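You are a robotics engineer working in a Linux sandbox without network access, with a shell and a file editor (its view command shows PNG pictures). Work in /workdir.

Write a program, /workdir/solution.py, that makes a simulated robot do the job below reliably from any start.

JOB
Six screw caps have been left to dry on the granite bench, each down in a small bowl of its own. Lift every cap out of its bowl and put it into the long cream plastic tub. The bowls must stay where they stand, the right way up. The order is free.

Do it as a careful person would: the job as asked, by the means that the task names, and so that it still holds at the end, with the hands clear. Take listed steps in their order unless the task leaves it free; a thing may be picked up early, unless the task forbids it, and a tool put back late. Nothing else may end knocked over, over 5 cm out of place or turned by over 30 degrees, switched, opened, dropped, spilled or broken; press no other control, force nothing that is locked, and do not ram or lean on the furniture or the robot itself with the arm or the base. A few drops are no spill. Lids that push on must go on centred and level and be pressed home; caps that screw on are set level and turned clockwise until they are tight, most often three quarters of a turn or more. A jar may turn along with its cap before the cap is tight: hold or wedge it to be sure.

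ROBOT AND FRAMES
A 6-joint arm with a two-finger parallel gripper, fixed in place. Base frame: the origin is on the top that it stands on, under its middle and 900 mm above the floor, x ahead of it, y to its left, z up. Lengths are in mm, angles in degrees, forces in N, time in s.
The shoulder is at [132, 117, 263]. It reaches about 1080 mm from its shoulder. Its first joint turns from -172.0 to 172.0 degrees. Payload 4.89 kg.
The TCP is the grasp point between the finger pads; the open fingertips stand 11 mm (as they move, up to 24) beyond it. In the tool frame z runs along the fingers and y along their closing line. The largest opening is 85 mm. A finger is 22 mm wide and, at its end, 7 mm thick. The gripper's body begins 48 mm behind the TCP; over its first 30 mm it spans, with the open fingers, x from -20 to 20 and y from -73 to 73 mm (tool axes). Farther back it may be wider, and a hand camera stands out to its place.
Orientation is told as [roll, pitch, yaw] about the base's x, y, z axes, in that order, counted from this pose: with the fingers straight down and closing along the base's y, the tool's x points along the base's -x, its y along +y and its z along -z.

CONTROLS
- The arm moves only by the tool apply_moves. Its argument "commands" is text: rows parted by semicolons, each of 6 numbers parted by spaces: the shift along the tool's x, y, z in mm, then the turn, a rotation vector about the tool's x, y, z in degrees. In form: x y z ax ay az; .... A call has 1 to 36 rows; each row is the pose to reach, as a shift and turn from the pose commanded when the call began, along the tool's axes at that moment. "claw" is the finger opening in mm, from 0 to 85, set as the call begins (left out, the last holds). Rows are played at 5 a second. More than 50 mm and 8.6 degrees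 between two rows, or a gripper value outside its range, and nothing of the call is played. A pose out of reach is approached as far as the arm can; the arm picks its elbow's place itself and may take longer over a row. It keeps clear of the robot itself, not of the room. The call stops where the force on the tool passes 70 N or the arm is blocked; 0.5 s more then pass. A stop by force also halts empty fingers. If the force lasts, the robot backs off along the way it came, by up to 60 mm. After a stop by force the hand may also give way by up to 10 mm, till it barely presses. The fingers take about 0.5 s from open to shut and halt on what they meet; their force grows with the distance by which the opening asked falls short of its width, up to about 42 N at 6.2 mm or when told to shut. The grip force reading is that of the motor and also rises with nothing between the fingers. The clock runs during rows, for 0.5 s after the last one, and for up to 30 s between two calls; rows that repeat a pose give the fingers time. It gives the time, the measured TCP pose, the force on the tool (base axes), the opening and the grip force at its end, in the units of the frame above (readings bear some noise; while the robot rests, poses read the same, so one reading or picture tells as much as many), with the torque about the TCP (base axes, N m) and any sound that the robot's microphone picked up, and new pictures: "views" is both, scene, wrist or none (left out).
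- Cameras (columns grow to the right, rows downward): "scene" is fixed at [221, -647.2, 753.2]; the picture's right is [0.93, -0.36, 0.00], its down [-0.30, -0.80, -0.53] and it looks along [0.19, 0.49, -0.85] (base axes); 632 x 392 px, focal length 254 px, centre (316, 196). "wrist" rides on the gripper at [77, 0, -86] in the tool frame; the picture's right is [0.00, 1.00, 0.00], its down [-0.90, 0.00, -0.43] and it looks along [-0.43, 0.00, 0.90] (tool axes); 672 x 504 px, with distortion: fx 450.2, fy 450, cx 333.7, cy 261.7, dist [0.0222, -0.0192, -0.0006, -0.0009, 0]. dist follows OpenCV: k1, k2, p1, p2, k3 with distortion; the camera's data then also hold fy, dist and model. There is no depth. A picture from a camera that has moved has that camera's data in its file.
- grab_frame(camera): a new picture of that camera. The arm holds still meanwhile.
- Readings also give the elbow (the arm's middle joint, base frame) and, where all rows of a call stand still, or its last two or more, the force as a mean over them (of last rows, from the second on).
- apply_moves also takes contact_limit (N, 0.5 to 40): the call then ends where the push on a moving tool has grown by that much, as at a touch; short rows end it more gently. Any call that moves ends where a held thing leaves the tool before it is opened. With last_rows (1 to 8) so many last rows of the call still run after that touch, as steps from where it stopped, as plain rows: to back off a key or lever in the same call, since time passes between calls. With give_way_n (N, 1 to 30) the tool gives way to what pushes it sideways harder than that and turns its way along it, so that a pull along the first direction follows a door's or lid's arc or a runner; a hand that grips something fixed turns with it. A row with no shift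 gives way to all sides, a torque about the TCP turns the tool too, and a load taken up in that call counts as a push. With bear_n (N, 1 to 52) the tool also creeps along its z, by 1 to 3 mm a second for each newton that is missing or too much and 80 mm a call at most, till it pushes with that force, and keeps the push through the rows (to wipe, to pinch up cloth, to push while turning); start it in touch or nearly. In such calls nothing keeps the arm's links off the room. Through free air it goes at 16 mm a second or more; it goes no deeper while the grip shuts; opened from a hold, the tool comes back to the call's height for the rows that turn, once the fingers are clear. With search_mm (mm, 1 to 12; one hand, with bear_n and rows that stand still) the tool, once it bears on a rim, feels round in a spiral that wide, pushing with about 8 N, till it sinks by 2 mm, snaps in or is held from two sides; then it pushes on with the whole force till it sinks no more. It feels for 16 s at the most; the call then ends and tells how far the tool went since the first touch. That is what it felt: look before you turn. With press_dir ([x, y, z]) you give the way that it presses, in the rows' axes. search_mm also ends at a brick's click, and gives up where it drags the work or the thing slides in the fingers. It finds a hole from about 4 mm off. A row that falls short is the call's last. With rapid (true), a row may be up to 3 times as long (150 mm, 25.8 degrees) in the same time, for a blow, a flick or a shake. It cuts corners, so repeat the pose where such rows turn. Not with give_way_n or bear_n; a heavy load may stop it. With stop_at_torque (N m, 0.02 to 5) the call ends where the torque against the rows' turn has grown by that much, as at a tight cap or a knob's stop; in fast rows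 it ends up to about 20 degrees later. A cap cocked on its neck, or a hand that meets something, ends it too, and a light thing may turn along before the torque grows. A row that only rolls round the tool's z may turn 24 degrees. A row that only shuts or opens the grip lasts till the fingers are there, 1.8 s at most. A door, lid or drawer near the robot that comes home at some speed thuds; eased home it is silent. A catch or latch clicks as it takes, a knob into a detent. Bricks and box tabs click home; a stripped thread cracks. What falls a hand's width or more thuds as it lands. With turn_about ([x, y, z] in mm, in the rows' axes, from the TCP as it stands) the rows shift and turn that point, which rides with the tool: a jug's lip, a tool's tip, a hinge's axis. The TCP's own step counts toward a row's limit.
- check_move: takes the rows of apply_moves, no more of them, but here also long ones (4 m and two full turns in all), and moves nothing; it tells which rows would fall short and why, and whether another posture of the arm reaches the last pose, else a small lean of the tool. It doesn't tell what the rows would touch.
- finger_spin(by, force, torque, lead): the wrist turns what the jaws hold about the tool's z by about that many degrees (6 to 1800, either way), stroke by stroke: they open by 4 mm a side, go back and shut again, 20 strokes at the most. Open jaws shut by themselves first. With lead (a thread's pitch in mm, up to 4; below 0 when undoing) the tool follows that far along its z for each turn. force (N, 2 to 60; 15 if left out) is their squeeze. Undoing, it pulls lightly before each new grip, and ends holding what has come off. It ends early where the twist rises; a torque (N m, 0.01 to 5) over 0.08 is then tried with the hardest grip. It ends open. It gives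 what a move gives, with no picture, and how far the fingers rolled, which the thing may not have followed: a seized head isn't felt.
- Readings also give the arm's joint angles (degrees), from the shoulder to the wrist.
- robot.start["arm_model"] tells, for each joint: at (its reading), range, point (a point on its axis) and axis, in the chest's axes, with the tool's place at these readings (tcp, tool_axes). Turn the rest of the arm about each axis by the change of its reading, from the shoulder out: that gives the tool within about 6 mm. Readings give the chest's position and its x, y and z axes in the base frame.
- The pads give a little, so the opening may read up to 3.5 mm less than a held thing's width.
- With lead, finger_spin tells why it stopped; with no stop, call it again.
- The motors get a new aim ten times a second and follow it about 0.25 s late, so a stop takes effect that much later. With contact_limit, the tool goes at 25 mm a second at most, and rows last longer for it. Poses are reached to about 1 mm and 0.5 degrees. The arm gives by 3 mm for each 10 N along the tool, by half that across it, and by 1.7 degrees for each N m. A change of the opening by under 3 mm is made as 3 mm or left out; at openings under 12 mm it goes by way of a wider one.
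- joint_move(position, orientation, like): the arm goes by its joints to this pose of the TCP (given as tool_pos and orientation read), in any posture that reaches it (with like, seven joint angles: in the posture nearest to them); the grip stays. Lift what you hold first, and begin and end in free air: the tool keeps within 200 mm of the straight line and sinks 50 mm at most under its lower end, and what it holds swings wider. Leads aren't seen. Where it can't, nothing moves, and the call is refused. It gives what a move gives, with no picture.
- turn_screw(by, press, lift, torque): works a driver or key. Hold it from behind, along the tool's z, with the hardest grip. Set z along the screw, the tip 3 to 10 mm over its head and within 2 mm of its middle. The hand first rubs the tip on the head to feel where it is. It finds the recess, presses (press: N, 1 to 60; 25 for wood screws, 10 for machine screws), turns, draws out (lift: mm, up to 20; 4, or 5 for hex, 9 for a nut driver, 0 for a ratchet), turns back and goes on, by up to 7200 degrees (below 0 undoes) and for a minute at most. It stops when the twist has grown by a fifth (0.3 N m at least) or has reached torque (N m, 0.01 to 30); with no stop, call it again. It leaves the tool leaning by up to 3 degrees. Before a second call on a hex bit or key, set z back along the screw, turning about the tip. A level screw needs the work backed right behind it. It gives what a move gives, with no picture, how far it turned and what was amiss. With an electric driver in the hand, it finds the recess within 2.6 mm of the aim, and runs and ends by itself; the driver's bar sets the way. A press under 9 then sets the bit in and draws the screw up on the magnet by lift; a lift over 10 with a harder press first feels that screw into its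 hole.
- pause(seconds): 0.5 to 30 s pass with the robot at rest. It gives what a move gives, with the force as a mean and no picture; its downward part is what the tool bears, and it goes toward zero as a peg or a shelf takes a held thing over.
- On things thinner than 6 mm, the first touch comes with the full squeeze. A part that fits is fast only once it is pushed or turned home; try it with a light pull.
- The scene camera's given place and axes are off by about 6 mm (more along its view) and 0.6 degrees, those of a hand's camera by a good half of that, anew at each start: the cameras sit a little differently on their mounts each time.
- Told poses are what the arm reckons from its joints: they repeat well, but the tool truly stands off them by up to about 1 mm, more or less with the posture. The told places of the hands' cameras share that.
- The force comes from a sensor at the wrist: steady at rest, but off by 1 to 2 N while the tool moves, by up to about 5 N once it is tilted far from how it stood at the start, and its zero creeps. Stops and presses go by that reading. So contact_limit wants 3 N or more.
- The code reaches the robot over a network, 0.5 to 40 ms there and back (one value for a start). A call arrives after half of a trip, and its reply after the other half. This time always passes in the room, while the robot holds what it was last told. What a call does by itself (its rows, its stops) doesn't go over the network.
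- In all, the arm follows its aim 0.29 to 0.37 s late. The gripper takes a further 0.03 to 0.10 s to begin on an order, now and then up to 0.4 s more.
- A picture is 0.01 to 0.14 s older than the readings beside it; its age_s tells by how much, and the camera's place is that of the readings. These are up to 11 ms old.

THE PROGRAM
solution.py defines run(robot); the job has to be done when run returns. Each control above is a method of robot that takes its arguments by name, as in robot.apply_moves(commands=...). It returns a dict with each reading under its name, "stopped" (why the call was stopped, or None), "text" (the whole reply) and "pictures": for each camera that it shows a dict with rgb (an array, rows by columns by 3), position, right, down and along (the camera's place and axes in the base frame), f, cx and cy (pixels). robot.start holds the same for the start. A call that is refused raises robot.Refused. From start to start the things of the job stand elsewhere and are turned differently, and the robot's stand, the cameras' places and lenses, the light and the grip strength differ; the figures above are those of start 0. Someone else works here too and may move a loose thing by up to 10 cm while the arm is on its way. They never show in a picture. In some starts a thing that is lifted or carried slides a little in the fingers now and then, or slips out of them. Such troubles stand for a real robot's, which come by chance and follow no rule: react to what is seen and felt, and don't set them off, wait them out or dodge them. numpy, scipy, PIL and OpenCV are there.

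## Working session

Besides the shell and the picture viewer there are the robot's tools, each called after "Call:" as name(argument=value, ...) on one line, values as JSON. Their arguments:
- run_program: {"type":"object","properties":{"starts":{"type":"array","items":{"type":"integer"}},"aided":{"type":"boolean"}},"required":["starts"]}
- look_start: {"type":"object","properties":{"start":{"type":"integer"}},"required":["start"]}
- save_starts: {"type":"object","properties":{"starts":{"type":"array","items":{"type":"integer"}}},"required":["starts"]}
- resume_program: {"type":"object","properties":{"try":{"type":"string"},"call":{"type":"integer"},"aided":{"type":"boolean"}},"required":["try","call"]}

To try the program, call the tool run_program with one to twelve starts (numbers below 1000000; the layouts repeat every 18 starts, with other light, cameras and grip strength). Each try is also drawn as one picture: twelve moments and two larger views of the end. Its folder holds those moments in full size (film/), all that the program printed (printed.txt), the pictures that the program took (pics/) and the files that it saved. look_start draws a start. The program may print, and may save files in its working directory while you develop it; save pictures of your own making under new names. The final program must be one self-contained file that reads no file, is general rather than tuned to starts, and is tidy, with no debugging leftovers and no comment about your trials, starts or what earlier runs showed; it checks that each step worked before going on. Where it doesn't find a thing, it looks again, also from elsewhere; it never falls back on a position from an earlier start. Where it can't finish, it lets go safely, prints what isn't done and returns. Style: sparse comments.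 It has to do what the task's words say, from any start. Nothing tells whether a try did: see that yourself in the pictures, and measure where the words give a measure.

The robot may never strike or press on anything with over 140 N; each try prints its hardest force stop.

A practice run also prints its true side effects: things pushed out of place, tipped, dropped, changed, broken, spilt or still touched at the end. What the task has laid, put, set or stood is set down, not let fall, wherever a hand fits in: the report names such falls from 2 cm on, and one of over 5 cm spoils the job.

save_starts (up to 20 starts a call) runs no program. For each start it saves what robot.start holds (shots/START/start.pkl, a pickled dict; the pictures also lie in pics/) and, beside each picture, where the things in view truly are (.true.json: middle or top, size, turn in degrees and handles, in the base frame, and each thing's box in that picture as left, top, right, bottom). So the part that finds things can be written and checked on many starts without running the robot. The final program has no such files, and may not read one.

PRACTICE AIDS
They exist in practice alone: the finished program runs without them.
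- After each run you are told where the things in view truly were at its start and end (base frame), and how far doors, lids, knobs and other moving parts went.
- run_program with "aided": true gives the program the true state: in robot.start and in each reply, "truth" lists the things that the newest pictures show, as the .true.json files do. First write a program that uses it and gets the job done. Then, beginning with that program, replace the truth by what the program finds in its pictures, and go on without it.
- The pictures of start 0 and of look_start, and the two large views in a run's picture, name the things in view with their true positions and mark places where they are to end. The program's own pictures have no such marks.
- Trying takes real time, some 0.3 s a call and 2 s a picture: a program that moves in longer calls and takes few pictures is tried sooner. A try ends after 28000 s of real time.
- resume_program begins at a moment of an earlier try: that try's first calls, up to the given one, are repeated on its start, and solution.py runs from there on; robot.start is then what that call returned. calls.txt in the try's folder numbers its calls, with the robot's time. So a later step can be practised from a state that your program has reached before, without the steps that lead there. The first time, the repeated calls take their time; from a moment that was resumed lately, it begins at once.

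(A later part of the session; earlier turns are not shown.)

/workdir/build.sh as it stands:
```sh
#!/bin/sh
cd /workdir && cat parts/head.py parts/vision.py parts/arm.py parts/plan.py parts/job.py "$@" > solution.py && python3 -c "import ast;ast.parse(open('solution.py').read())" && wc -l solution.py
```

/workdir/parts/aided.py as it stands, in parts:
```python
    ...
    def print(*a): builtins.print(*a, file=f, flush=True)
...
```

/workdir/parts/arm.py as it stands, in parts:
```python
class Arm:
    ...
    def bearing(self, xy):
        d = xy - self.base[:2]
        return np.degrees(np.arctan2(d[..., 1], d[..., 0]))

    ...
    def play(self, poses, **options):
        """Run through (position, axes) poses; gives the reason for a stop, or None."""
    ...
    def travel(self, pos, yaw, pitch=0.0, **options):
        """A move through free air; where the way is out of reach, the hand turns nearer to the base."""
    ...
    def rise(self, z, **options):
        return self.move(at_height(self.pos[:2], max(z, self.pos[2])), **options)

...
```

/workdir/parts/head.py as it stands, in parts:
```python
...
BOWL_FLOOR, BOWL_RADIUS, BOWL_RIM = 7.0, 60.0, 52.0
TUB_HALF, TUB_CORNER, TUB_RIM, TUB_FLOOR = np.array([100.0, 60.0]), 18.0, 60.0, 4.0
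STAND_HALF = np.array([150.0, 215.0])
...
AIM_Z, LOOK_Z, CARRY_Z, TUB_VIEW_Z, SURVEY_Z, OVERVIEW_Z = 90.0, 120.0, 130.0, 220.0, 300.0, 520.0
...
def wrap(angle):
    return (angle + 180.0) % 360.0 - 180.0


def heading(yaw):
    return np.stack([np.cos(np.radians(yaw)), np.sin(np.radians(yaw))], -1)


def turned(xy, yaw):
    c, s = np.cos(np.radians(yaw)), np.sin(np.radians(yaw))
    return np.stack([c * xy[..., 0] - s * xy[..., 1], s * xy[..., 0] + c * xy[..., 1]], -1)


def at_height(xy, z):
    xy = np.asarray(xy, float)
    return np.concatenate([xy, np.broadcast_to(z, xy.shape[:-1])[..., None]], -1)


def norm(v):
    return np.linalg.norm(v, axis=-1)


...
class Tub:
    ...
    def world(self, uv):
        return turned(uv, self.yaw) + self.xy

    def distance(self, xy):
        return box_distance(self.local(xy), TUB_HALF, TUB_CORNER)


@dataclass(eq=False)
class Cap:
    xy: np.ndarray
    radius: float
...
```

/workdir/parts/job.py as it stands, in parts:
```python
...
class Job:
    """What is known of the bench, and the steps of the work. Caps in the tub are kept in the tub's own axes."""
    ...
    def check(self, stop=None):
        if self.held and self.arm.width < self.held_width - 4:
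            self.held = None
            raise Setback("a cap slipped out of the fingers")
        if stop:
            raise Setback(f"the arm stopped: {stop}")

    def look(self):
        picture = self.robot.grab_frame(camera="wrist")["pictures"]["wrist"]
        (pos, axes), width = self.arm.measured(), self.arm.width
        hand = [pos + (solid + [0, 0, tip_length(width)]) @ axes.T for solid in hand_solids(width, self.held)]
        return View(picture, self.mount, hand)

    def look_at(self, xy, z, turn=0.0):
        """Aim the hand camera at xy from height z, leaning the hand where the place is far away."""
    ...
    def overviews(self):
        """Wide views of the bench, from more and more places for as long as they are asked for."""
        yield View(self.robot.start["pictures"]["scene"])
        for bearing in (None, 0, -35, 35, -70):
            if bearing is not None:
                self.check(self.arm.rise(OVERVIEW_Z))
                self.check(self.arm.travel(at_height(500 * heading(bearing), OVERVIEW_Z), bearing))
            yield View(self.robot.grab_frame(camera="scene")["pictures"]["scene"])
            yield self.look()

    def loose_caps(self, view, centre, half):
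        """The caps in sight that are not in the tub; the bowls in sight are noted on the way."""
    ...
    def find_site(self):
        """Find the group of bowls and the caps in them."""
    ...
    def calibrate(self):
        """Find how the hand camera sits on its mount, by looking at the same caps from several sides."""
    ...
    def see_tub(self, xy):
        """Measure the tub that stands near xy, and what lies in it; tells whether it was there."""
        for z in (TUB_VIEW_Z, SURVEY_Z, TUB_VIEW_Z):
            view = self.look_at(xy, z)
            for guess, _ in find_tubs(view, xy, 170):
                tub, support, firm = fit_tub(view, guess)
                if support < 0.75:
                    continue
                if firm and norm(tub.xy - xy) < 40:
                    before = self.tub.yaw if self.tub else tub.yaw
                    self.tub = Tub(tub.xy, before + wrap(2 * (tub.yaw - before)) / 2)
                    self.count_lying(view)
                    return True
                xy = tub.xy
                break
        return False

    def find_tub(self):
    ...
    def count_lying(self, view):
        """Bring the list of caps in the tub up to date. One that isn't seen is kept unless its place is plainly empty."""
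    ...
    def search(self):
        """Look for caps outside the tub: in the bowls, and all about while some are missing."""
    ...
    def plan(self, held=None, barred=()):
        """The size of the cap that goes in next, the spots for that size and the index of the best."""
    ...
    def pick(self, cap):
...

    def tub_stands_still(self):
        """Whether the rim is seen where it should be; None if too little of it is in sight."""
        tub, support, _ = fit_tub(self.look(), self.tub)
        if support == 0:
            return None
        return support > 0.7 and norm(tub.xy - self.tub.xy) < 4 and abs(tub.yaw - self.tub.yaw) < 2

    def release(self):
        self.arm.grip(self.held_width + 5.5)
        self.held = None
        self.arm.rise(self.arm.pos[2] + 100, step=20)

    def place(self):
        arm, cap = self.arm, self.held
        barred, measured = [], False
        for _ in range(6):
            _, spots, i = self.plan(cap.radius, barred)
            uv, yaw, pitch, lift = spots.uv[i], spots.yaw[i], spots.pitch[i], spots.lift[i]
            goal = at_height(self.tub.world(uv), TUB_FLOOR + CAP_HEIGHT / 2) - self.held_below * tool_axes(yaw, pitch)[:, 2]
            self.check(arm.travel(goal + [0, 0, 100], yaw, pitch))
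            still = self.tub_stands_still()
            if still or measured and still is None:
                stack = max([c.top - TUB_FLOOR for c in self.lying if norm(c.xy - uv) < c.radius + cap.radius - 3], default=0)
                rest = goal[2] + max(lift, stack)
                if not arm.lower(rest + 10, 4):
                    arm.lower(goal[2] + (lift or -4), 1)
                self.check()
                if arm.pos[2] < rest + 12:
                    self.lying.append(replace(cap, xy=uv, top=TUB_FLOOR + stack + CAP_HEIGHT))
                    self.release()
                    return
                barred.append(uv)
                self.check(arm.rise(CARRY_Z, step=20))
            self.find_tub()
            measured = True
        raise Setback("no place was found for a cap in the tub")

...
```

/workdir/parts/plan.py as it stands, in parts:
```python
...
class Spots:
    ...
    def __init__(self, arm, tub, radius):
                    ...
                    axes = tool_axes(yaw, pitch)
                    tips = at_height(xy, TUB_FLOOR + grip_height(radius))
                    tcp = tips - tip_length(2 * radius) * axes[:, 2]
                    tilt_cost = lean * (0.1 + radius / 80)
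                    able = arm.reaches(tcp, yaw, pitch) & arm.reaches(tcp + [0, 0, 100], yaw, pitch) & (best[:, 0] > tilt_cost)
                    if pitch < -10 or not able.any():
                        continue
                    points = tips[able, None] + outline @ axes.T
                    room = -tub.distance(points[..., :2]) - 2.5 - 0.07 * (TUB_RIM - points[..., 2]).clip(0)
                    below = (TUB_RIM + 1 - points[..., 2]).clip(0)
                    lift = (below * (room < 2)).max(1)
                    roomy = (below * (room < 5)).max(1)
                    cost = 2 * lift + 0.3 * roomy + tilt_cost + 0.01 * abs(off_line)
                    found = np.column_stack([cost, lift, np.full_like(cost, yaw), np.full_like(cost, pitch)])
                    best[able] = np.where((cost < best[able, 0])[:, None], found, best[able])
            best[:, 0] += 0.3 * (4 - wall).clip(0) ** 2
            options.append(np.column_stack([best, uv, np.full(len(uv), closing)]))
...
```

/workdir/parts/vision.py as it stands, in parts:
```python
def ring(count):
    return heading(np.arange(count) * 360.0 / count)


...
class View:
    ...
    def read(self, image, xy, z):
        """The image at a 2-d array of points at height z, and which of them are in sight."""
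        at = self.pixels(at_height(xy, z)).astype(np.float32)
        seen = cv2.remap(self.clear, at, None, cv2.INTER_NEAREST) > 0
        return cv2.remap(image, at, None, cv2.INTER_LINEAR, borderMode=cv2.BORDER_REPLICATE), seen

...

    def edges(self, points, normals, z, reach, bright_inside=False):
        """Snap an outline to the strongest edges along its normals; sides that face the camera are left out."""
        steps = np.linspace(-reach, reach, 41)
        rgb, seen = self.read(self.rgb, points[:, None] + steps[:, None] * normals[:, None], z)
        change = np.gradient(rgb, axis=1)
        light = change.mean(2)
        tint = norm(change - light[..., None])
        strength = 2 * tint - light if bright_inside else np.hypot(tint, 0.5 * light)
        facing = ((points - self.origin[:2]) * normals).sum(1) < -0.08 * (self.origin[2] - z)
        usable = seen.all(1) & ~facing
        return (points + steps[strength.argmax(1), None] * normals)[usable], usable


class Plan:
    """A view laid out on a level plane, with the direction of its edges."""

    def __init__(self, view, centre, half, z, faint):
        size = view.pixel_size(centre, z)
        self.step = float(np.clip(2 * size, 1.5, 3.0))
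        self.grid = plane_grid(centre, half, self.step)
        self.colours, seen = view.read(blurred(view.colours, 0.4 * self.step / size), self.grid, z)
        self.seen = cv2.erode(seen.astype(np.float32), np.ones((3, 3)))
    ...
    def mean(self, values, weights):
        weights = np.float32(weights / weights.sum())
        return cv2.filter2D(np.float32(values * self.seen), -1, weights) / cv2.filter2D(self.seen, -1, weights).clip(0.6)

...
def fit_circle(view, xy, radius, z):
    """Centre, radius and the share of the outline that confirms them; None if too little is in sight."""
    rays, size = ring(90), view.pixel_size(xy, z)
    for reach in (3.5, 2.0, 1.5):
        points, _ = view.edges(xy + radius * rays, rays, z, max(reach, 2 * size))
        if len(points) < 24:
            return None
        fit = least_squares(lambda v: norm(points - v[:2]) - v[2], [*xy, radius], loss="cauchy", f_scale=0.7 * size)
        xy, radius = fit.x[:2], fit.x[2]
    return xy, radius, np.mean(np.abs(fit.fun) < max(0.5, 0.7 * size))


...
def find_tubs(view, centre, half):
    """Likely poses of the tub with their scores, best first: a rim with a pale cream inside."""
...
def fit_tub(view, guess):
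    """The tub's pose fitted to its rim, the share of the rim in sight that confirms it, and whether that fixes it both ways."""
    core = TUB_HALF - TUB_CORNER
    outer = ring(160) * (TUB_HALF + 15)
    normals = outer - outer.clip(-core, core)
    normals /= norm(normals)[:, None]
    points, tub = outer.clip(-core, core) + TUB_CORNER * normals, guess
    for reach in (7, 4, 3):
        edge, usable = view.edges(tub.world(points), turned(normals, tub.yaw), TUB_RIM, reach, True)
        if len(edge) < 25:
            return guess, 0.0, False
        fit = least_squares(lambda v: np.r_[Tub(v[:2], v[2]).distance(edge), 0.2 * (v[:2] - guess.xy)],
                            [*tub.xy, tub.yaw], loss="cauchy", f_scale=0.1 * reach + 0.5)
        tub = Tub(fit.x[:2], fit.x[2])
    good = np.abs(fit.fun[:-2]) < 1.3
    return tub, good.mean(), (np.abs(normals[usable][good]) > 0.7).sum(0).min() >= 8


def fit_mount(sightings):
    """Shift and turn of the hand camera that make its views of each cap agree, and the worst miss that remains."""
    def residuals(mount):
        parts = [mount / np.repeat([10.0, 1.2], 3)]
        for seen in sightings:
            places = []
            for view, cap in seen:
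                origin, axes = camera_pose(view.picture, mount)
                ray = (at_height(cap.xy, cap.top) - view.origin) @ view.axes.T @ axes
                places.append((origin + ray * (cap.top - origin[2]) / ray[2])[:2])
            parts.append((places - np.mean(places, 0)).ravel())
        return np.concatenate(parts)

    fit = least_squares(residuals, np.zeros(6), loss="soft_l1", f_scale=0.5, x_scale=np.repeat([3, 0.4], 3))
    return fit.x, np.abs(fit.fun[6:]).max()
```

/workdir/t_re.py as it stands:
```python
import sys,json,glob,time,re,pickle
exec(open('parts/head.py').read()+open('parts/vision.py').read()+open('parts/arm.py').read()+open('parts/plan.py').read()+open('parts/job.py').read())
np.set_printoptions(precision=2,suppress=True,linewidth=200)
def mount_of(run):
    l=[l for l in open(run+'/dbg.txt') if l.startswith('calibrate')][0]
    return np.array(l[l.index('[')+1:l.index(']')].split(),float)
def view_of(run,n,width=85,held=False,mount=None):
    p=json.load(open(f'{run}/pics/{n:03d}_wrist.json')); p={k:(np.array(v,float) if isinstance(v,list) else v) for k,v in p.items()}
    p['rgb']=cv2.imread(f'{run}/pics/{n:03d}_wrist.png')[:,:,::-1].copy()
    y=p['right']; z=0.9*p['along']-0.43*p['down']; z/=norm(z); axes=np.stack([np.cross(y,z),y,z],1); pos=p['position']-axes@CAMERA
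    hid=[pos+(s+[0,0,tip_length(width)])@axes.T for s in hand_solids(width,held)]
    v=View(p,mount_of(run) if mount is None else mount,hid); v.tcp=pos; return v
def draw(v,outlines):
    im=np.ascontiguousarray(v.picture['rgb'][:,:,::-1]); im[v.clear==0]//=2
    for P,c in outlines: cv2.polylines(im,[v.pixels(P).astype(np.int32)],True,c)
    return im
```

View /workdir/v/miss.png

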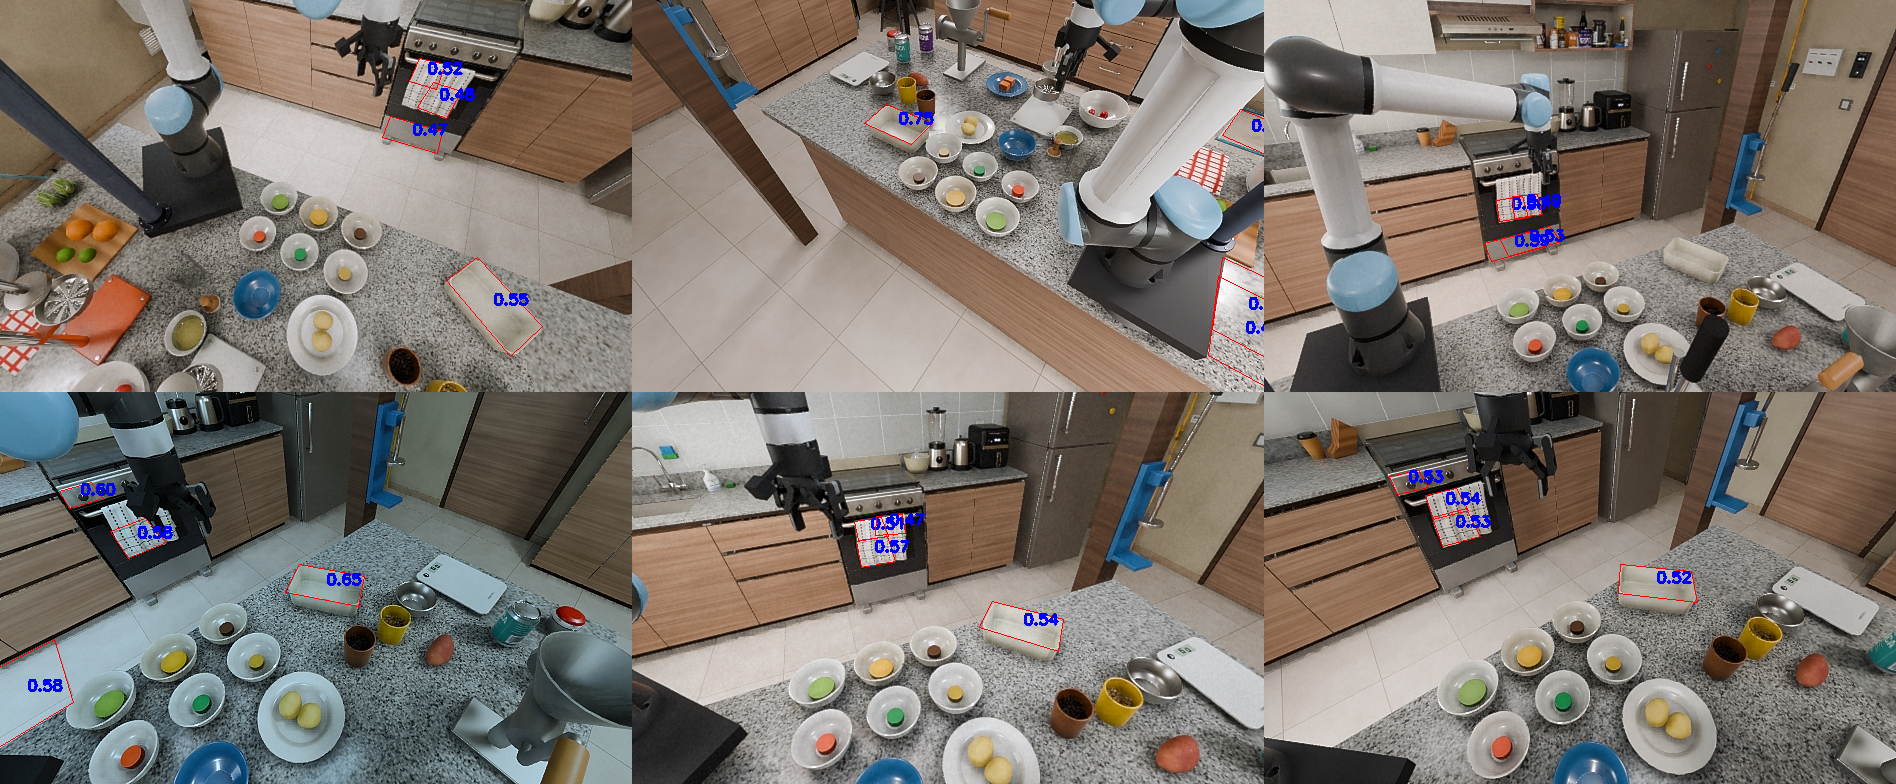

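```bash
cd /workdir && ls runs/009_start208/pics/*wrist.png | sed 's/.*\///; s/_wrist.png//' | tr '\n' ' ' | cut -c1-330; echo; grep grab runs/009_start208/calls.txt | awk '{printf "%s:%d ",$1,$2}' | cut -c1-420; echo; grep -n 'see_tub (False' runs/009_start208/dbg.txt | wc -l; ls runs/009_start208/pics | wc -l;  grep -c grab runs/009_start208/calls.txt
```

```text
000 004 006 009 011 014 016 019 022 025 027 038 046 049 051 062 070 072 075 083 086 088 090 093 095 097 099 102 104 106 111 113 115 118 120 123 125 127 130 132 134 139 141 143 145 148 150 152 154 157 159 161 165 168 170 172 175 177 179 181 184 186 188 192 194 197 199 201 203 206 208 210 213 215 219 221 223 225 228 230 232 234 23

3:6 5:8 7:12 9:16 11:20 13:23 15:27 17:39 19:48 21:49 29:69 35:84 37:92 39:93 47:112 53:125 55:131 57:132 64:147 66:148 68:152 70:155 72:165 74:169 76:172 77:174 78:181 80:189 82:193 84:196 88:203 90:205 92:208 94:212 96:221 98:225 100:228 101:229 102:236 104:245 106:248 108:252 112:259 114:261 116:264 118:267 120:279 122:282 124:286 125:288 126:297 128:307 130:311 132:315 136:323 138:324 140:328 142:332 144:344 146:

24
262
129
```

```bash
cd /workdir && cat >> t_re.py <<'E'
def pics_between(run,t0,t1):
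    files=sorted(f for f in glob.glob(run+'/pics/*.png') if '/000_' not in f)
    times=[float(l.split()[1]) for l in open(run+'/calls.txt') if 'grab' in l]
    return [int(f.split('/')[-1].split('_')[0]) for f,t in zip(files,times) if t0<=t<=t1 and 'wrist' in f]
E
cat > t_a.py <<'E'
from t_re import *
ims=[]
for run,t,xy in (('runs/009_start204',(135,140),[712,-665]),('runs/009_start208',(192,197),[676,-723])):
    for n in pics_between(run,*t):
        v=view_of(run,n,35.5,True); G=find_tubs(v,np.array(xy,float),170)
        print(n,[(t.xy,round(s,2),fit_tub(v,t)[1:]) for t,s in G])
        ims.append(draw(v,[(at_height(t.world(np.array([[1,1],[1,-1],[-1,-1],[-1,1]])*TUB_HALF),60),(0,0,255)) for t,s in G[:1]]))
cv2.imwrite('v/miss.png',cv2.resize(np.hstack(ims),None,fx=.7,fy=.7))
E
python3 t_a.py | sed 's/np.float64//g'
```

```text
74 [(array([ 713.5, -666.5]), np.float32(0.76), ((0.6), np.True_))]
76 [(array([ 712., -665.]), np.float32(0.8), ((0.6538461538461539), np.True_)), (array([ 757. , -747.5]), np.float32(0.35), ((0.5), np.False_)), (array([ 770.5, -680. ]), np.float32(0.31), ((0.6774193548387096), np.False_))]
104 [(array([ 677.53, -724.53]), np.float32(0.8), ((0.9887640449438202), np.False_)), (array([ 633.26, -669.58]), np.float32(0.37), ((0.6666666666666666), np.True_))]
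106 [(array([ 679. , -727.5]), np.float32(0.7), ((1.0), np.False_)), (array([ 641.5, -679.5]), np.float32(0.39), ((0.8648648648648649), np.False_))]
```

View /workdir/v/miss.png

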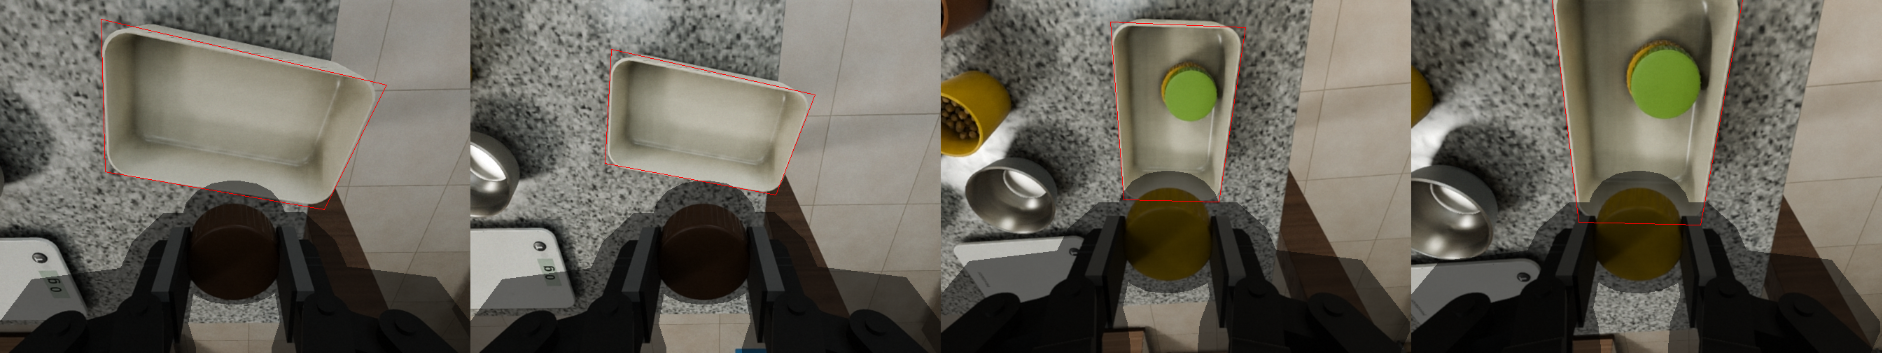

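```bash
cd /workdir && cat > t_a.py <<'E'
from t_re import *
ims=[]
core = TUB_HALF - TUB_CORNER
outer = ring(160) * (TUB_HALF + 15)
normals = outer - outer.clip(-core, core); normals /= norm(normals)[:, None]
points = outer.clip(-core, core) + TUB_CORNER * normals
for run,n,tub in (('runs/009_start204',74,Tub(np.array([712.,-665]),33.)),('runs/009_start208',104,Tub(np.array([676.,-723]),128.)),('runs/009_start208',106,Tub(np.array([676.,-723]),128.))):
    v=view_of(run,n,35.5,True); P=tub.world(points); N=turned(normals,tub.yaw)
    rgb,seen=v.read(v.rgb,P[:,None]+np.linspace(-10,10,41)[:,None]*N[:,None],60)
    im=cv2.resize((rgb*(0.5+0.5*seen[...,None]))[:,:,::-1].transpose(1,0,2).astype(np.uint8),None,fx=7,fy=4,interpolation=cv2.INTER_NEAREST)
    e,u=v.edges(P,N,60,4,True)
    for i,p in zip(np.flatnonzero(u),e): cv2.circle(im,(7*int(i)+3,int(82+8*(p-P[i])@N[i])),1,(0,0,255),-1)
    ims.append(im)
cv2.imwrite('v/miss.png',np.vstack(ims))
E
python3 t_a.py
```

```text
(no output)
```

View /workdir/v/miss.png

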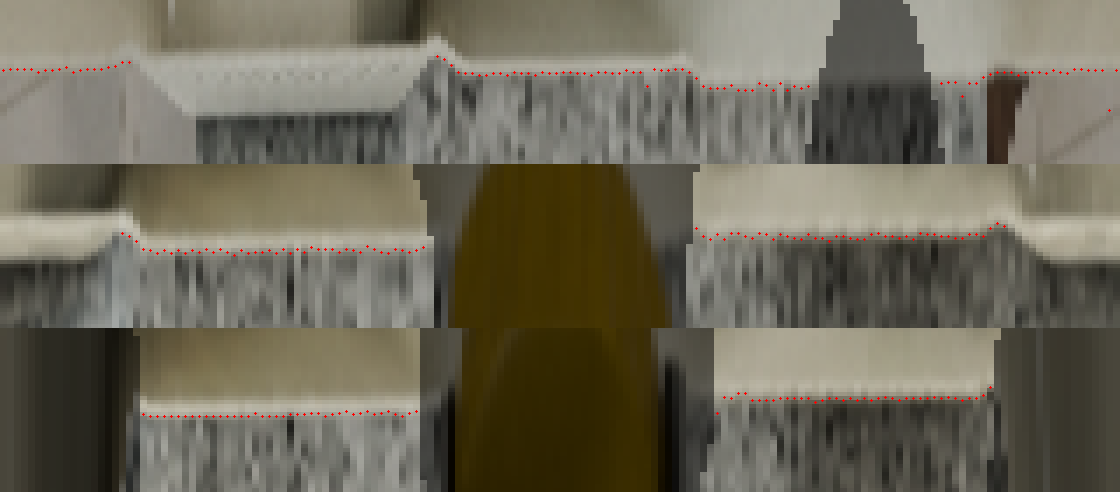

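```bash
cd /workdir && python3 - <<'E'
s=open('parts/vision.py').read()
a=s.index('    def edges('); b=s.index('class Plan')
s=s[:a]+'''    def facing(self, points, normals, z):
        """Where on an outline the wall below it is in sight."""
        return ((points - self.origin[:2]) * normals).sum(1) < -0.08 * (self.origin[2] - z)

    def edges(self, points, normals, z, reach, from_bright=False):
        """An outline snapped to the strongest edges along its normals, and which of its points are in sight."""
        steps = np.linspace(-reach, reach, 41)
        rgb, seen = self.read(self.rgb, points[:, None] + steps[:, None] * normals[:, None], z)
        change = np.gradient(rgb, axis=1)
        light = change.mean(2)
        tint = norm(change - light[..., None])
        strength = 2 * tint - light if from_bright else np.hypot(tint, 0.5 * light)
        return points + steps[strength.argmax(1), None] * normals, seen.all(1)


'''+s[b:]
s=s.replace('''        points, _ = view.edges(xy + radius * rays, rays, z, max(reach, 2 * size))
        if len(points) < 24:
''','''        points, seen = view.edges(xy + radius * rays, rays, z, max(reach, 2 * size))
        points = points[seen & ~view.facing(points, rays, z)]
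        if len(points) < 24:
''')
a=s.index('    for reach in (7, 4, 3):'); b=s.index('def fit_mount')
s=s[:a]+'''    for reach in (7, 4, 3):
        rim, outward = tub.world(points), turned(normals, tub.yaw)
        inner = view.facing(rim, outward, TUB_RIM)[:, None]
        shift = TUB_WALL * inner * outward
        edge, seen = view.edges(rim - shift, np.where(inner, -outward, outward), TUB_RIM, reach, True)
        edge = (edge + shift)[seen]
        if len(edge) < 25:
            return guess, 0.0, False
        fit = least_squares(lambda v: np.r_[Tub(v[:2], v[2]).distance(edge) - v[3], 0.2 * (v[:2] - guess.xy), 0.5 * v[3]],
                            [*tub.xy, tub.yaw, 0], bounds=([-np.inf] * 3 + [-2], [np.inf] * 3 + [1]),
                            loss="cauchy", f_scale=0.1 * reach + 0.5)
        tub = Tub(fit.x[:2], fit.x[2])
    good = np.abs(fit.fun[:-3]) < 1.5
    return tub, good.mean(), (np.abs(normals[seen][good]) > 0.7).sum(0).min() >= 8


'''+s[b:]
open('parts/vision.py','w').write(s)
s=open('parts/head.py').read()
s=s.replace('TUB_HALF, TUB_CORNER, TUB_RIM, TUB_FLOOR = np.array([100.0, 60.0]), 18.0, 60.0, 4.0','TUB_HALF = np.array([100.0, 60.0])\nTUB_CORNER, TUB_WALL, TUB_RIM, TUB_FLOOR = 21.0, 2.5, 60.0, 4.0')
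open('parts/head.py','w').write(s)
s=open('parts/plan.py').read()
s=s.replace('- 2.5 - 0.07','- TUB_WALL - 0.07')
open('parts/plan.py','w').write(s)
E
cat > t_tub3.py <<'E'
from t_re import *
from multiprocessing import Pool
def one(run):
    txt=open(run+'/dbg.txt').read().split('\n'); rows=[]
    tubs=[l for l in txt if l.startswith('see_tub (True')]
    m=re.search(r'array\(\[(.*?),(.*?)\]\), yaw=np.float64\((.*?)\)',tubs[0]); tub=Tub(np.array([float(m[1]),float(m[2])]),float(m[3]))
    plays=[(float(l.split()[1][1:]),float(re.search(r' w([\d.]+)',l)[1])) for l in txt if l.startswith('play')]
    times=[float(l.split()[1]) for l in open(run+'/calls.txt') if 'grab' in l]
    rng=np.random.default_rng(0)
    for n,t in zip(sorted(f for f in glob.glob(run+'/pics/*.png') if '/000_' not in f),times):
        if 'scene' in n or t>330: continue
        w=[w for tt,w in plays if tt<=t+0.6][-1]; held=abs(w-35.5)<2 or abs(w-57.2)<2
        v=view_of(run,int(n.split('/')[-1][:3]),w,held)
        if norm(v.tcp[:2]-tub.xy)>110: continue
        f=fit_tub(v,Tub(tub.xy+[1,-1],tub.yaw+.5)); ok=0
        for k in range(6):
            g=Tub(tub.xy+rng.uniform(20,100)*heading(rng.uniform(0,360)),tub.yaw); h=fit_tub(v,g)
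            ok+=h[1]>0.7 and norm(h[0].xy-g.xy)<4 and abs(h[0].yaw-g.yaw)<2
        rows.append([v.tcp[2]>190,norm(f[0].xy-tub.xy),abs(f[0].yaw-tub.yaw),f[1],f[2],ok])
    return rows
if __name__=='__main__':
    A=np.array(sum(Pool(2).map(one,sorted(glob.glob('runs/00[89]*'))),[]),float)
    for k in (0,1):
        B=A[A[:,0]==k][:,1:]; print(len(B),'none',(B[:,2]==0).sum()); B=B[B[:,2]>0]; print(np.percentile(B,[0,2,10,50,98,100],axis=0),B.mean(0))
E
python3 t_tub3.py; f=runs/009_start204/dbg.txt; grep -n "claw': 40\|claw': 41" $f | head -3 | cut -c1-150; n=$(grep -n "claw': 40\|claw': 41" $f | head -1 | cut -d: -f1); sed -n "$((n-5)),$((n))p" $f | cut -c1-170
```

```text
103 none 0
[[0.06 0.   0.82 0.   0.  ]
 [0.07 0.   0.83 0.   0.  ]
 [0.17 0.01 0.95 1.   0.  ]
 [0.54 0.08 1.   1.   0.  ]
 [1.69 0.42 1.   1.   1.  ]
 [1.86 0.57 1.   1.   2.  ]] [0.61 0.11 0.98 0.9  0.11]
197 none 0
[[0.02 0.   0.96 0.   0.  ]
 [0.07 0.   0.97 0.   0.  ]
 [0.16 0.01 0.98 0.   0.  ]
 [0.66 0.05 0.99 1.   0.  ]
 [1.57 0.14 1.   1.   1.  ]
 [2.37 0.19 1.   1.   2.  ]] [0.73 0.05 0.99 0.87 0.1 ]
282:play t988 [749.7, -667.9, 29.7] [0.0, 14.9, 108.0] F[-1.2, -1.6, 0.9] w41.6 {'claw': 41.1}  
306:play t1042 [660.0, -700.9, 39.9] [0.1, 19.8, 48.3] F[-0.9, -2.0, 0.1] w41.6 {'claw': 41.1}  
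421:play t1389 [768.8, -632.5, 38.8] [-0.2, 19.9, -161.4] F[0.7, 1.3, 1.6] w41.6 {'claw': 41.1}  
play t976 [684.7, -605.0, 300.2] [-0.1, -0.1, 108.1] F[-0.4, 0.4, 0.7] w34.0 {}  
play t978 [750.0, -667.7, 133.5] [0.0, 14.9, 108.0] F[-0.8, -0.6, 1.2] w34.0 {}  
tub_stands_still None
play t984 [749.5, -667.8, 43.1] [0.0, 14.9, 108.0] F[-0.2, -1.2, 0.7] w34.0 {'contact_limit': 4}  
play t987 [749.7, -668.0, 29.7] [0.0, 14.9, 108.0] F[-1.1, -1.4, 0.8] w34.0 {'contact_limit': 4}  
play t988 [749.7, -667.9, 29.7] [0.0, 14.9, 108.0] F[-1.2, -1.6, 0.9] w41.6 {'claw': 41.1}  
```

```bash
cd /workdir && python3 - <<'E'
import re,glob
for run in sorted(glob.glob('runs/00[89]*')):
    prev=None; out=[]
    for l in open(run+'/dbg.txt'):
        if l.startswith('play'):
            w=float(re.search(r' w([\d.]+)',l)[1]); t=l.split()[1]
            if prev and "claw" not in l and abs(w-prev)>0.15: out.append(f'{t}:{prev}>{w}')
            prev=w
    print(run[-3:],' '.join(out)[:250])
E
cat > t_a.py <<'E'
from t_re import *
ims=[]; run='runs/009_start204'
for t in ((50,62),(135,137),(500,515),(800,815),(977,980),(990,999)):
    n=pics_between(run,*t)[-1]; ims.append(cv2.imread(f'{run}/pics/{n:03d}_wrist.png')[(150 if t[0]<990 else 0):][:354,150:520])
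cv2.imwrite('v/miss.png',np.clip(np.hstack(ims)*1.6,0,255).astype(np.uint8))
E
python3 t_a.py
```

```text
200 t195:63.6>63.9 t197:63.9>63.6 t236:65.3>65.6
212 t56:64.0>64.4 t267:46.9>46.5
214 t68:35.5>35.2 t121:40.4>40.8 t240:62.8>63.1 t284:40.4>40.8 t292:40.8>40.4
198 
199 t143:64.1>64.4 t192:57.1>49.3
201 
202 
203 t58:64.1>64.4 t254:41.2>41.5
204 t64:35.6>35.2 t418:35.2>34.7 t564:34.7>34.0 t974:34.0>34.7 t976:34.7>34.0 t1328:63.9>64.4 t1429:35.6>35.2
205 t58:64.0>64.4
206 
207 t67:35.5>35.1 t205:35.5>35.1 t254:57.3>56.9
208 t225:35.6>35.1 t692:35.6>35.1 t726:35.6>35.1
209 t50:64.0>64.4 t52:64.4>64.0 t102:35.6>35.1 t179:64.0>64.4
210 t184:63.9>64.5 t279:35.6>35.3Traceback (most recent call last):
  File "/workdir/t_a.py", line 4, in <module>
    n=pics_between(run,*t)[-1]; ims.append(cv2.imread(f'{run}/pics/{n:03d}_wrist.png')[(150 if t[0]<990 else 0):][:354,150:520])
      ~~~~~~~~~~~~~~~~~~~~^^^^
IndexError: list index out of range
```

View /workdir/v/miss.png

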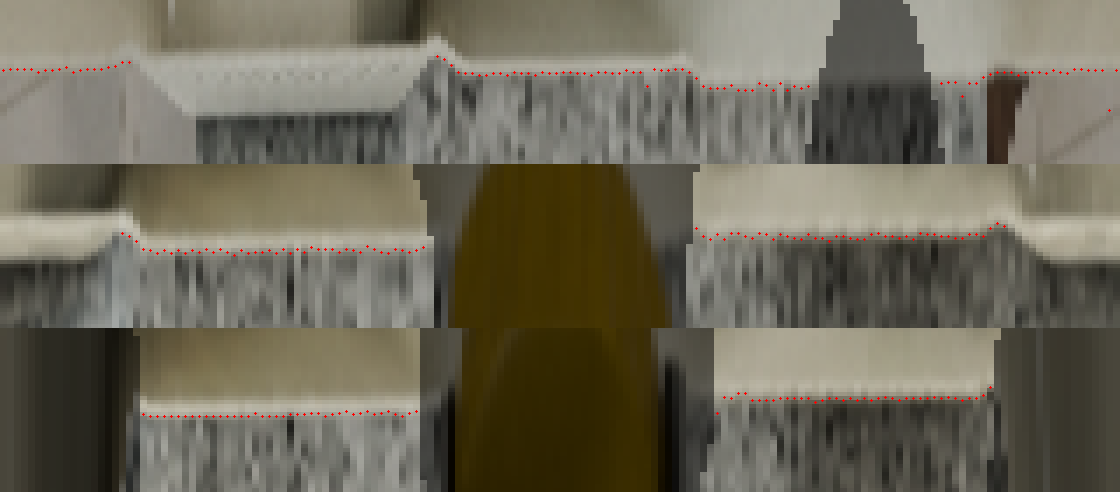

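```bash
cd /workdir && cat > t_a.py <<'E'
from t_re import *
ims=[]; run='runs/009_start204'
for t in ((50,75),(135,137),(400,500),(700,815),(970,980),(988,999)):
    n=pics_between(run,*t)[-1]; ims.append(cv2.imread(f'{run}/pics/{n:03d}_wrist.png')[(150 if t[0]<985 else 0):][:354,190:490])
cv2.imwrite('v/miss.png',np.clip(np.hstack(ims)*1.6,0,255).astype(np.uint8))
E
python3 t_a.py && echo ok
```

```text
Traceback (most recent call last):
  File "/workdir/t_a.py", line 4, in <module>
    n=pics_between(run,*t)[-1]; ims.append(cv2.imread(f'{run}/pics/{n:03d}_wrist.png')[(150 if t[0]<985 else 0):][:354,190:490])
      ~~~~~~~~~~~~~~~~~~~~^^^^
IndexError: list index out of range
```

View /workdir/v/miss.png

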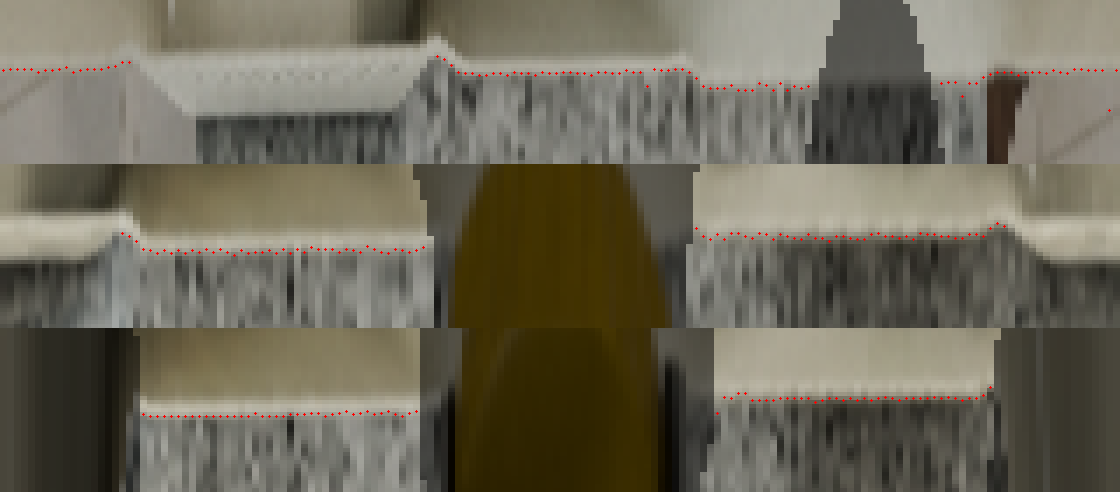

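```bash
cd /workdir && ls runs/009_start204/pics/*.png | wc -l; grep -c grab runs/009_start204/calls.txt; ls runs/009_start204/pics/*.png | tail -2; python3 - <<'E'
from t_re import *
run='runs/009_start204'; ims=[]
for t in ((0,75),(0,137),(0,450),(0,600),(0,980),(0,999)):
    n=pics_between(run,*t)[-1]; print(n,end=' '); ims.append(cv2.imread(f'{run}/pics/{n:03d}_wrist.png')[150:,190:490])
cv2.imwrite('v/held.png',np.clip(np.hstack(ims)*1.6,0,255).astype(np.uint8))
E
```

```text
276
274
runs/009_start204/pics/655_wrist.png
runs/009_start204/pics/657_wrist.png
41 74 214 281 431 431 
```

View /workdir/v/held.png

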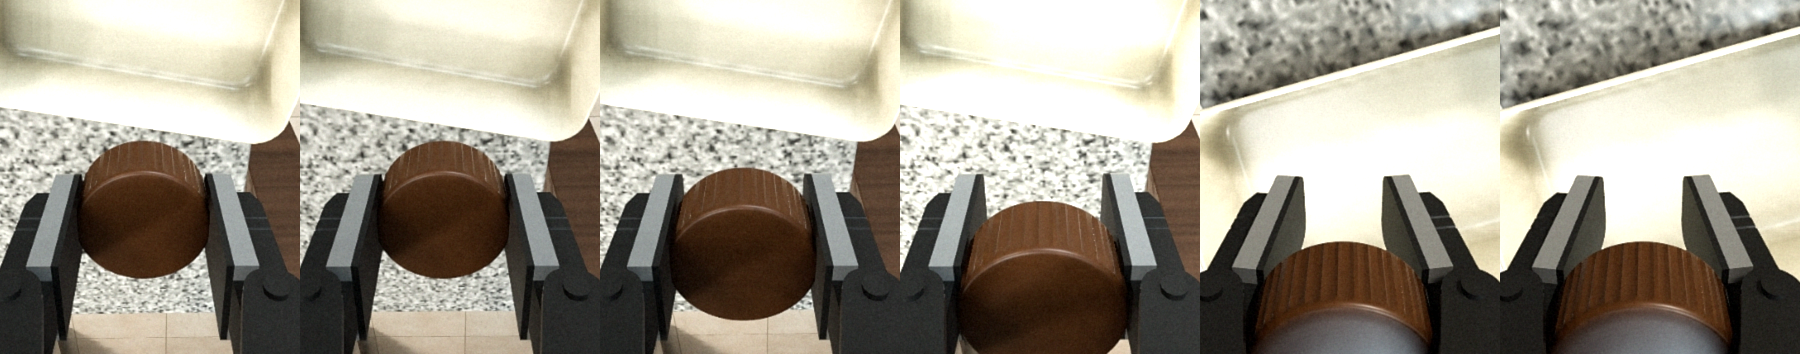

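```bash
cd /workdir && python3 - <<'E'
s=open('parts/job.py').read()
s=s.replace('''        for bearing in (None, 0, -35, 35, -70):
            if bearing is not None:
                self.check(self.arm.rise(OVERVIEW_Z))
                self.check(self.arm.travel(at_height(500 * heading(bearing), OVERVIEW_Z), bearing))
            yield''','''        for bearing in (self.arm.bearing(self.arm.pos[:2]), 0, -35, 35, -70):
            self.check(self.arm.travel(at_height(self.arm.base[:2] + 500 * heading(bearing), OVERVIEW_Z), bearing))
            yield''')
s=s.replace('''                if firm and norm(tub.xy - xy) < 40:
                    before = self.tub.yaw if self.tub else tub.yaw
                    self.tub = Tub(tub.xy, before + wrap(2 * (tub.yaw - before)) / 2)
                    self.count_lying(view)
''','''                if self.tub:
                    tub.yaw = self.tub.yaw + wrap(2 * (tub.yaw - self.tub.yaw)) / 2
                if firm and norm(tub.xy - xy) < 40 or self.tub and self.tub.matches(tub, 8):
                    self.tub = tub if firm else self.tub
                    self.count_lying(view)
''')
a=s.index('    def tub_stands_still'); b=s.index('    def release')
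s=s[:a]+'''    def tub_stands_still(self):
        """Whether the rim is seen where it should be; None if too little of it is in sight."""
        tub, support, _ = fit_tub(self.look(), self.tub)
        return support > 0.7 and self.tub.matches(tub, 4) if support else None

'''+s[b:]
s=s.replace("(lift or -4)","(lift or -8)")
open('parts/job.py','w').write(s)
s=open('parts/head.py').read()
s=s.replace('''TUB_HALF, TUB_CORNER)

''','''TUB_HALF, TUB_CORNER)

    def matches(self, other, slack):
        return norm(other.xy - self.xy) < slack and abs(other.yaw - self.yaw) < 2

''',1)
open('parts/head.py','w').write(s)
E
cat > parts/drops.py <<'E'


def run(robot):
    import pickle
    job = Job(robot); arm = job.arm; known = {}; log = []
    grab = robot.grab_frame
    def grabbing(**k):
        r = grab(**k)
        for t in r.get('truth', []):
            if 'size' in t: known[t['name'] if t['name'].endswith((' cap', ' lid')) else (t['name'], round(t['centre'][0] / 60), round(t['centre'][1] / 60))] = dict(t, at=r['time_s'])
        return r
    robot.grab_frame = grabbing
    job.find_site(); job.calibrate(); job.find_tub()
    rng = np.random.default_rng(int(robot.start['pictures']['scene']['f'] * 1000))
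    homes = np.array([c.xy for c in job.waiting]); site = job.site.copy()
    first = job.look_at(site, SURVEY_Z)
    pack = lambda v: dict(picture=v.picture, clear=v.clear)
    for k in range(11):
        if not job.waiting: break
        cap = min(job.waiting, key=lambda c: norm(c.xy - job.tub.xy) + 400 * rng.random())
        try: job.pick(cap)
        except Setback as e:
            arm.rise(160); continue
        cap = job.held
        name = min((n for n in known if isinstance(n, str) and known[n]['size'][2] < 70), key=lambda n: norm(known[n]['centre'][:2] - cap.xy))
        z = (130, 100)[k % 2]
        p = cap.xy + rng.uniform(0.05, 0.55) * (job.tub.xy + rng.uniform(-50, 50, 2) - cap.xy)
        arm.travel(at_height(p, z), arm.bearing(p) + rng.uniform(-40, 40))
        arm.play([(arm.pos + at_height(30 * i * heading(arm.bearing(p)), 0), arm.axes) for i in (1, 2, 2)], claw=85.0); job.held = None
        arm.rise(160); views = [job.look_at(p, SURVEY_Z)]
        xy = np.array(known[name]['centre'][:2])
        if norm(xy - p) < 250 and known[name]['centre'][2] > 0:
            for turn in (0, 80):
                yaw = arm.bearing(xy) + turn
                arm.travel(at_height(xy + 45 * heading(yaw), 150), yaw); views.append(job.look())
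        log.append(dict(name=name, z=z, drop=p, cap=(cap.xy, cap.radius, cap.colour), known=dict(known), views=[pack(v) for v in views], now=arm.reply['time_s']))
        for c in job.loose_caps(views[0], p, 300):
            if any(norm(c.xy - h) < 12 for h in homes) and all(norm(c.xy - w.xy) > 25 for w in job.waiting): job.waiting.append(c)
    pickle.dump(dict(log=log, mount=job.mount, homes=homes, tub=(job.tub.xy, job.tub.yaw), first=pack(first), scene=robot.start['pictures']['scene']), open('drops.pkl', 'wb'))
E
./build.sh parts/trace.py parts/drops.py; grep -n "def matches" -B4 -A3 parts/head.py
```

```text
885 solution.py
92-
93-    def distance(self, xy):
94-        return box_distance(self.local(xy), TUB_HALF, TUB_CORNER)
95-
96:    def matches(self, other, slack):
97-        return norm(other.xy - self.xy) < slack and abs(other.yaw - self.yaw) < 2
98-
99-
```

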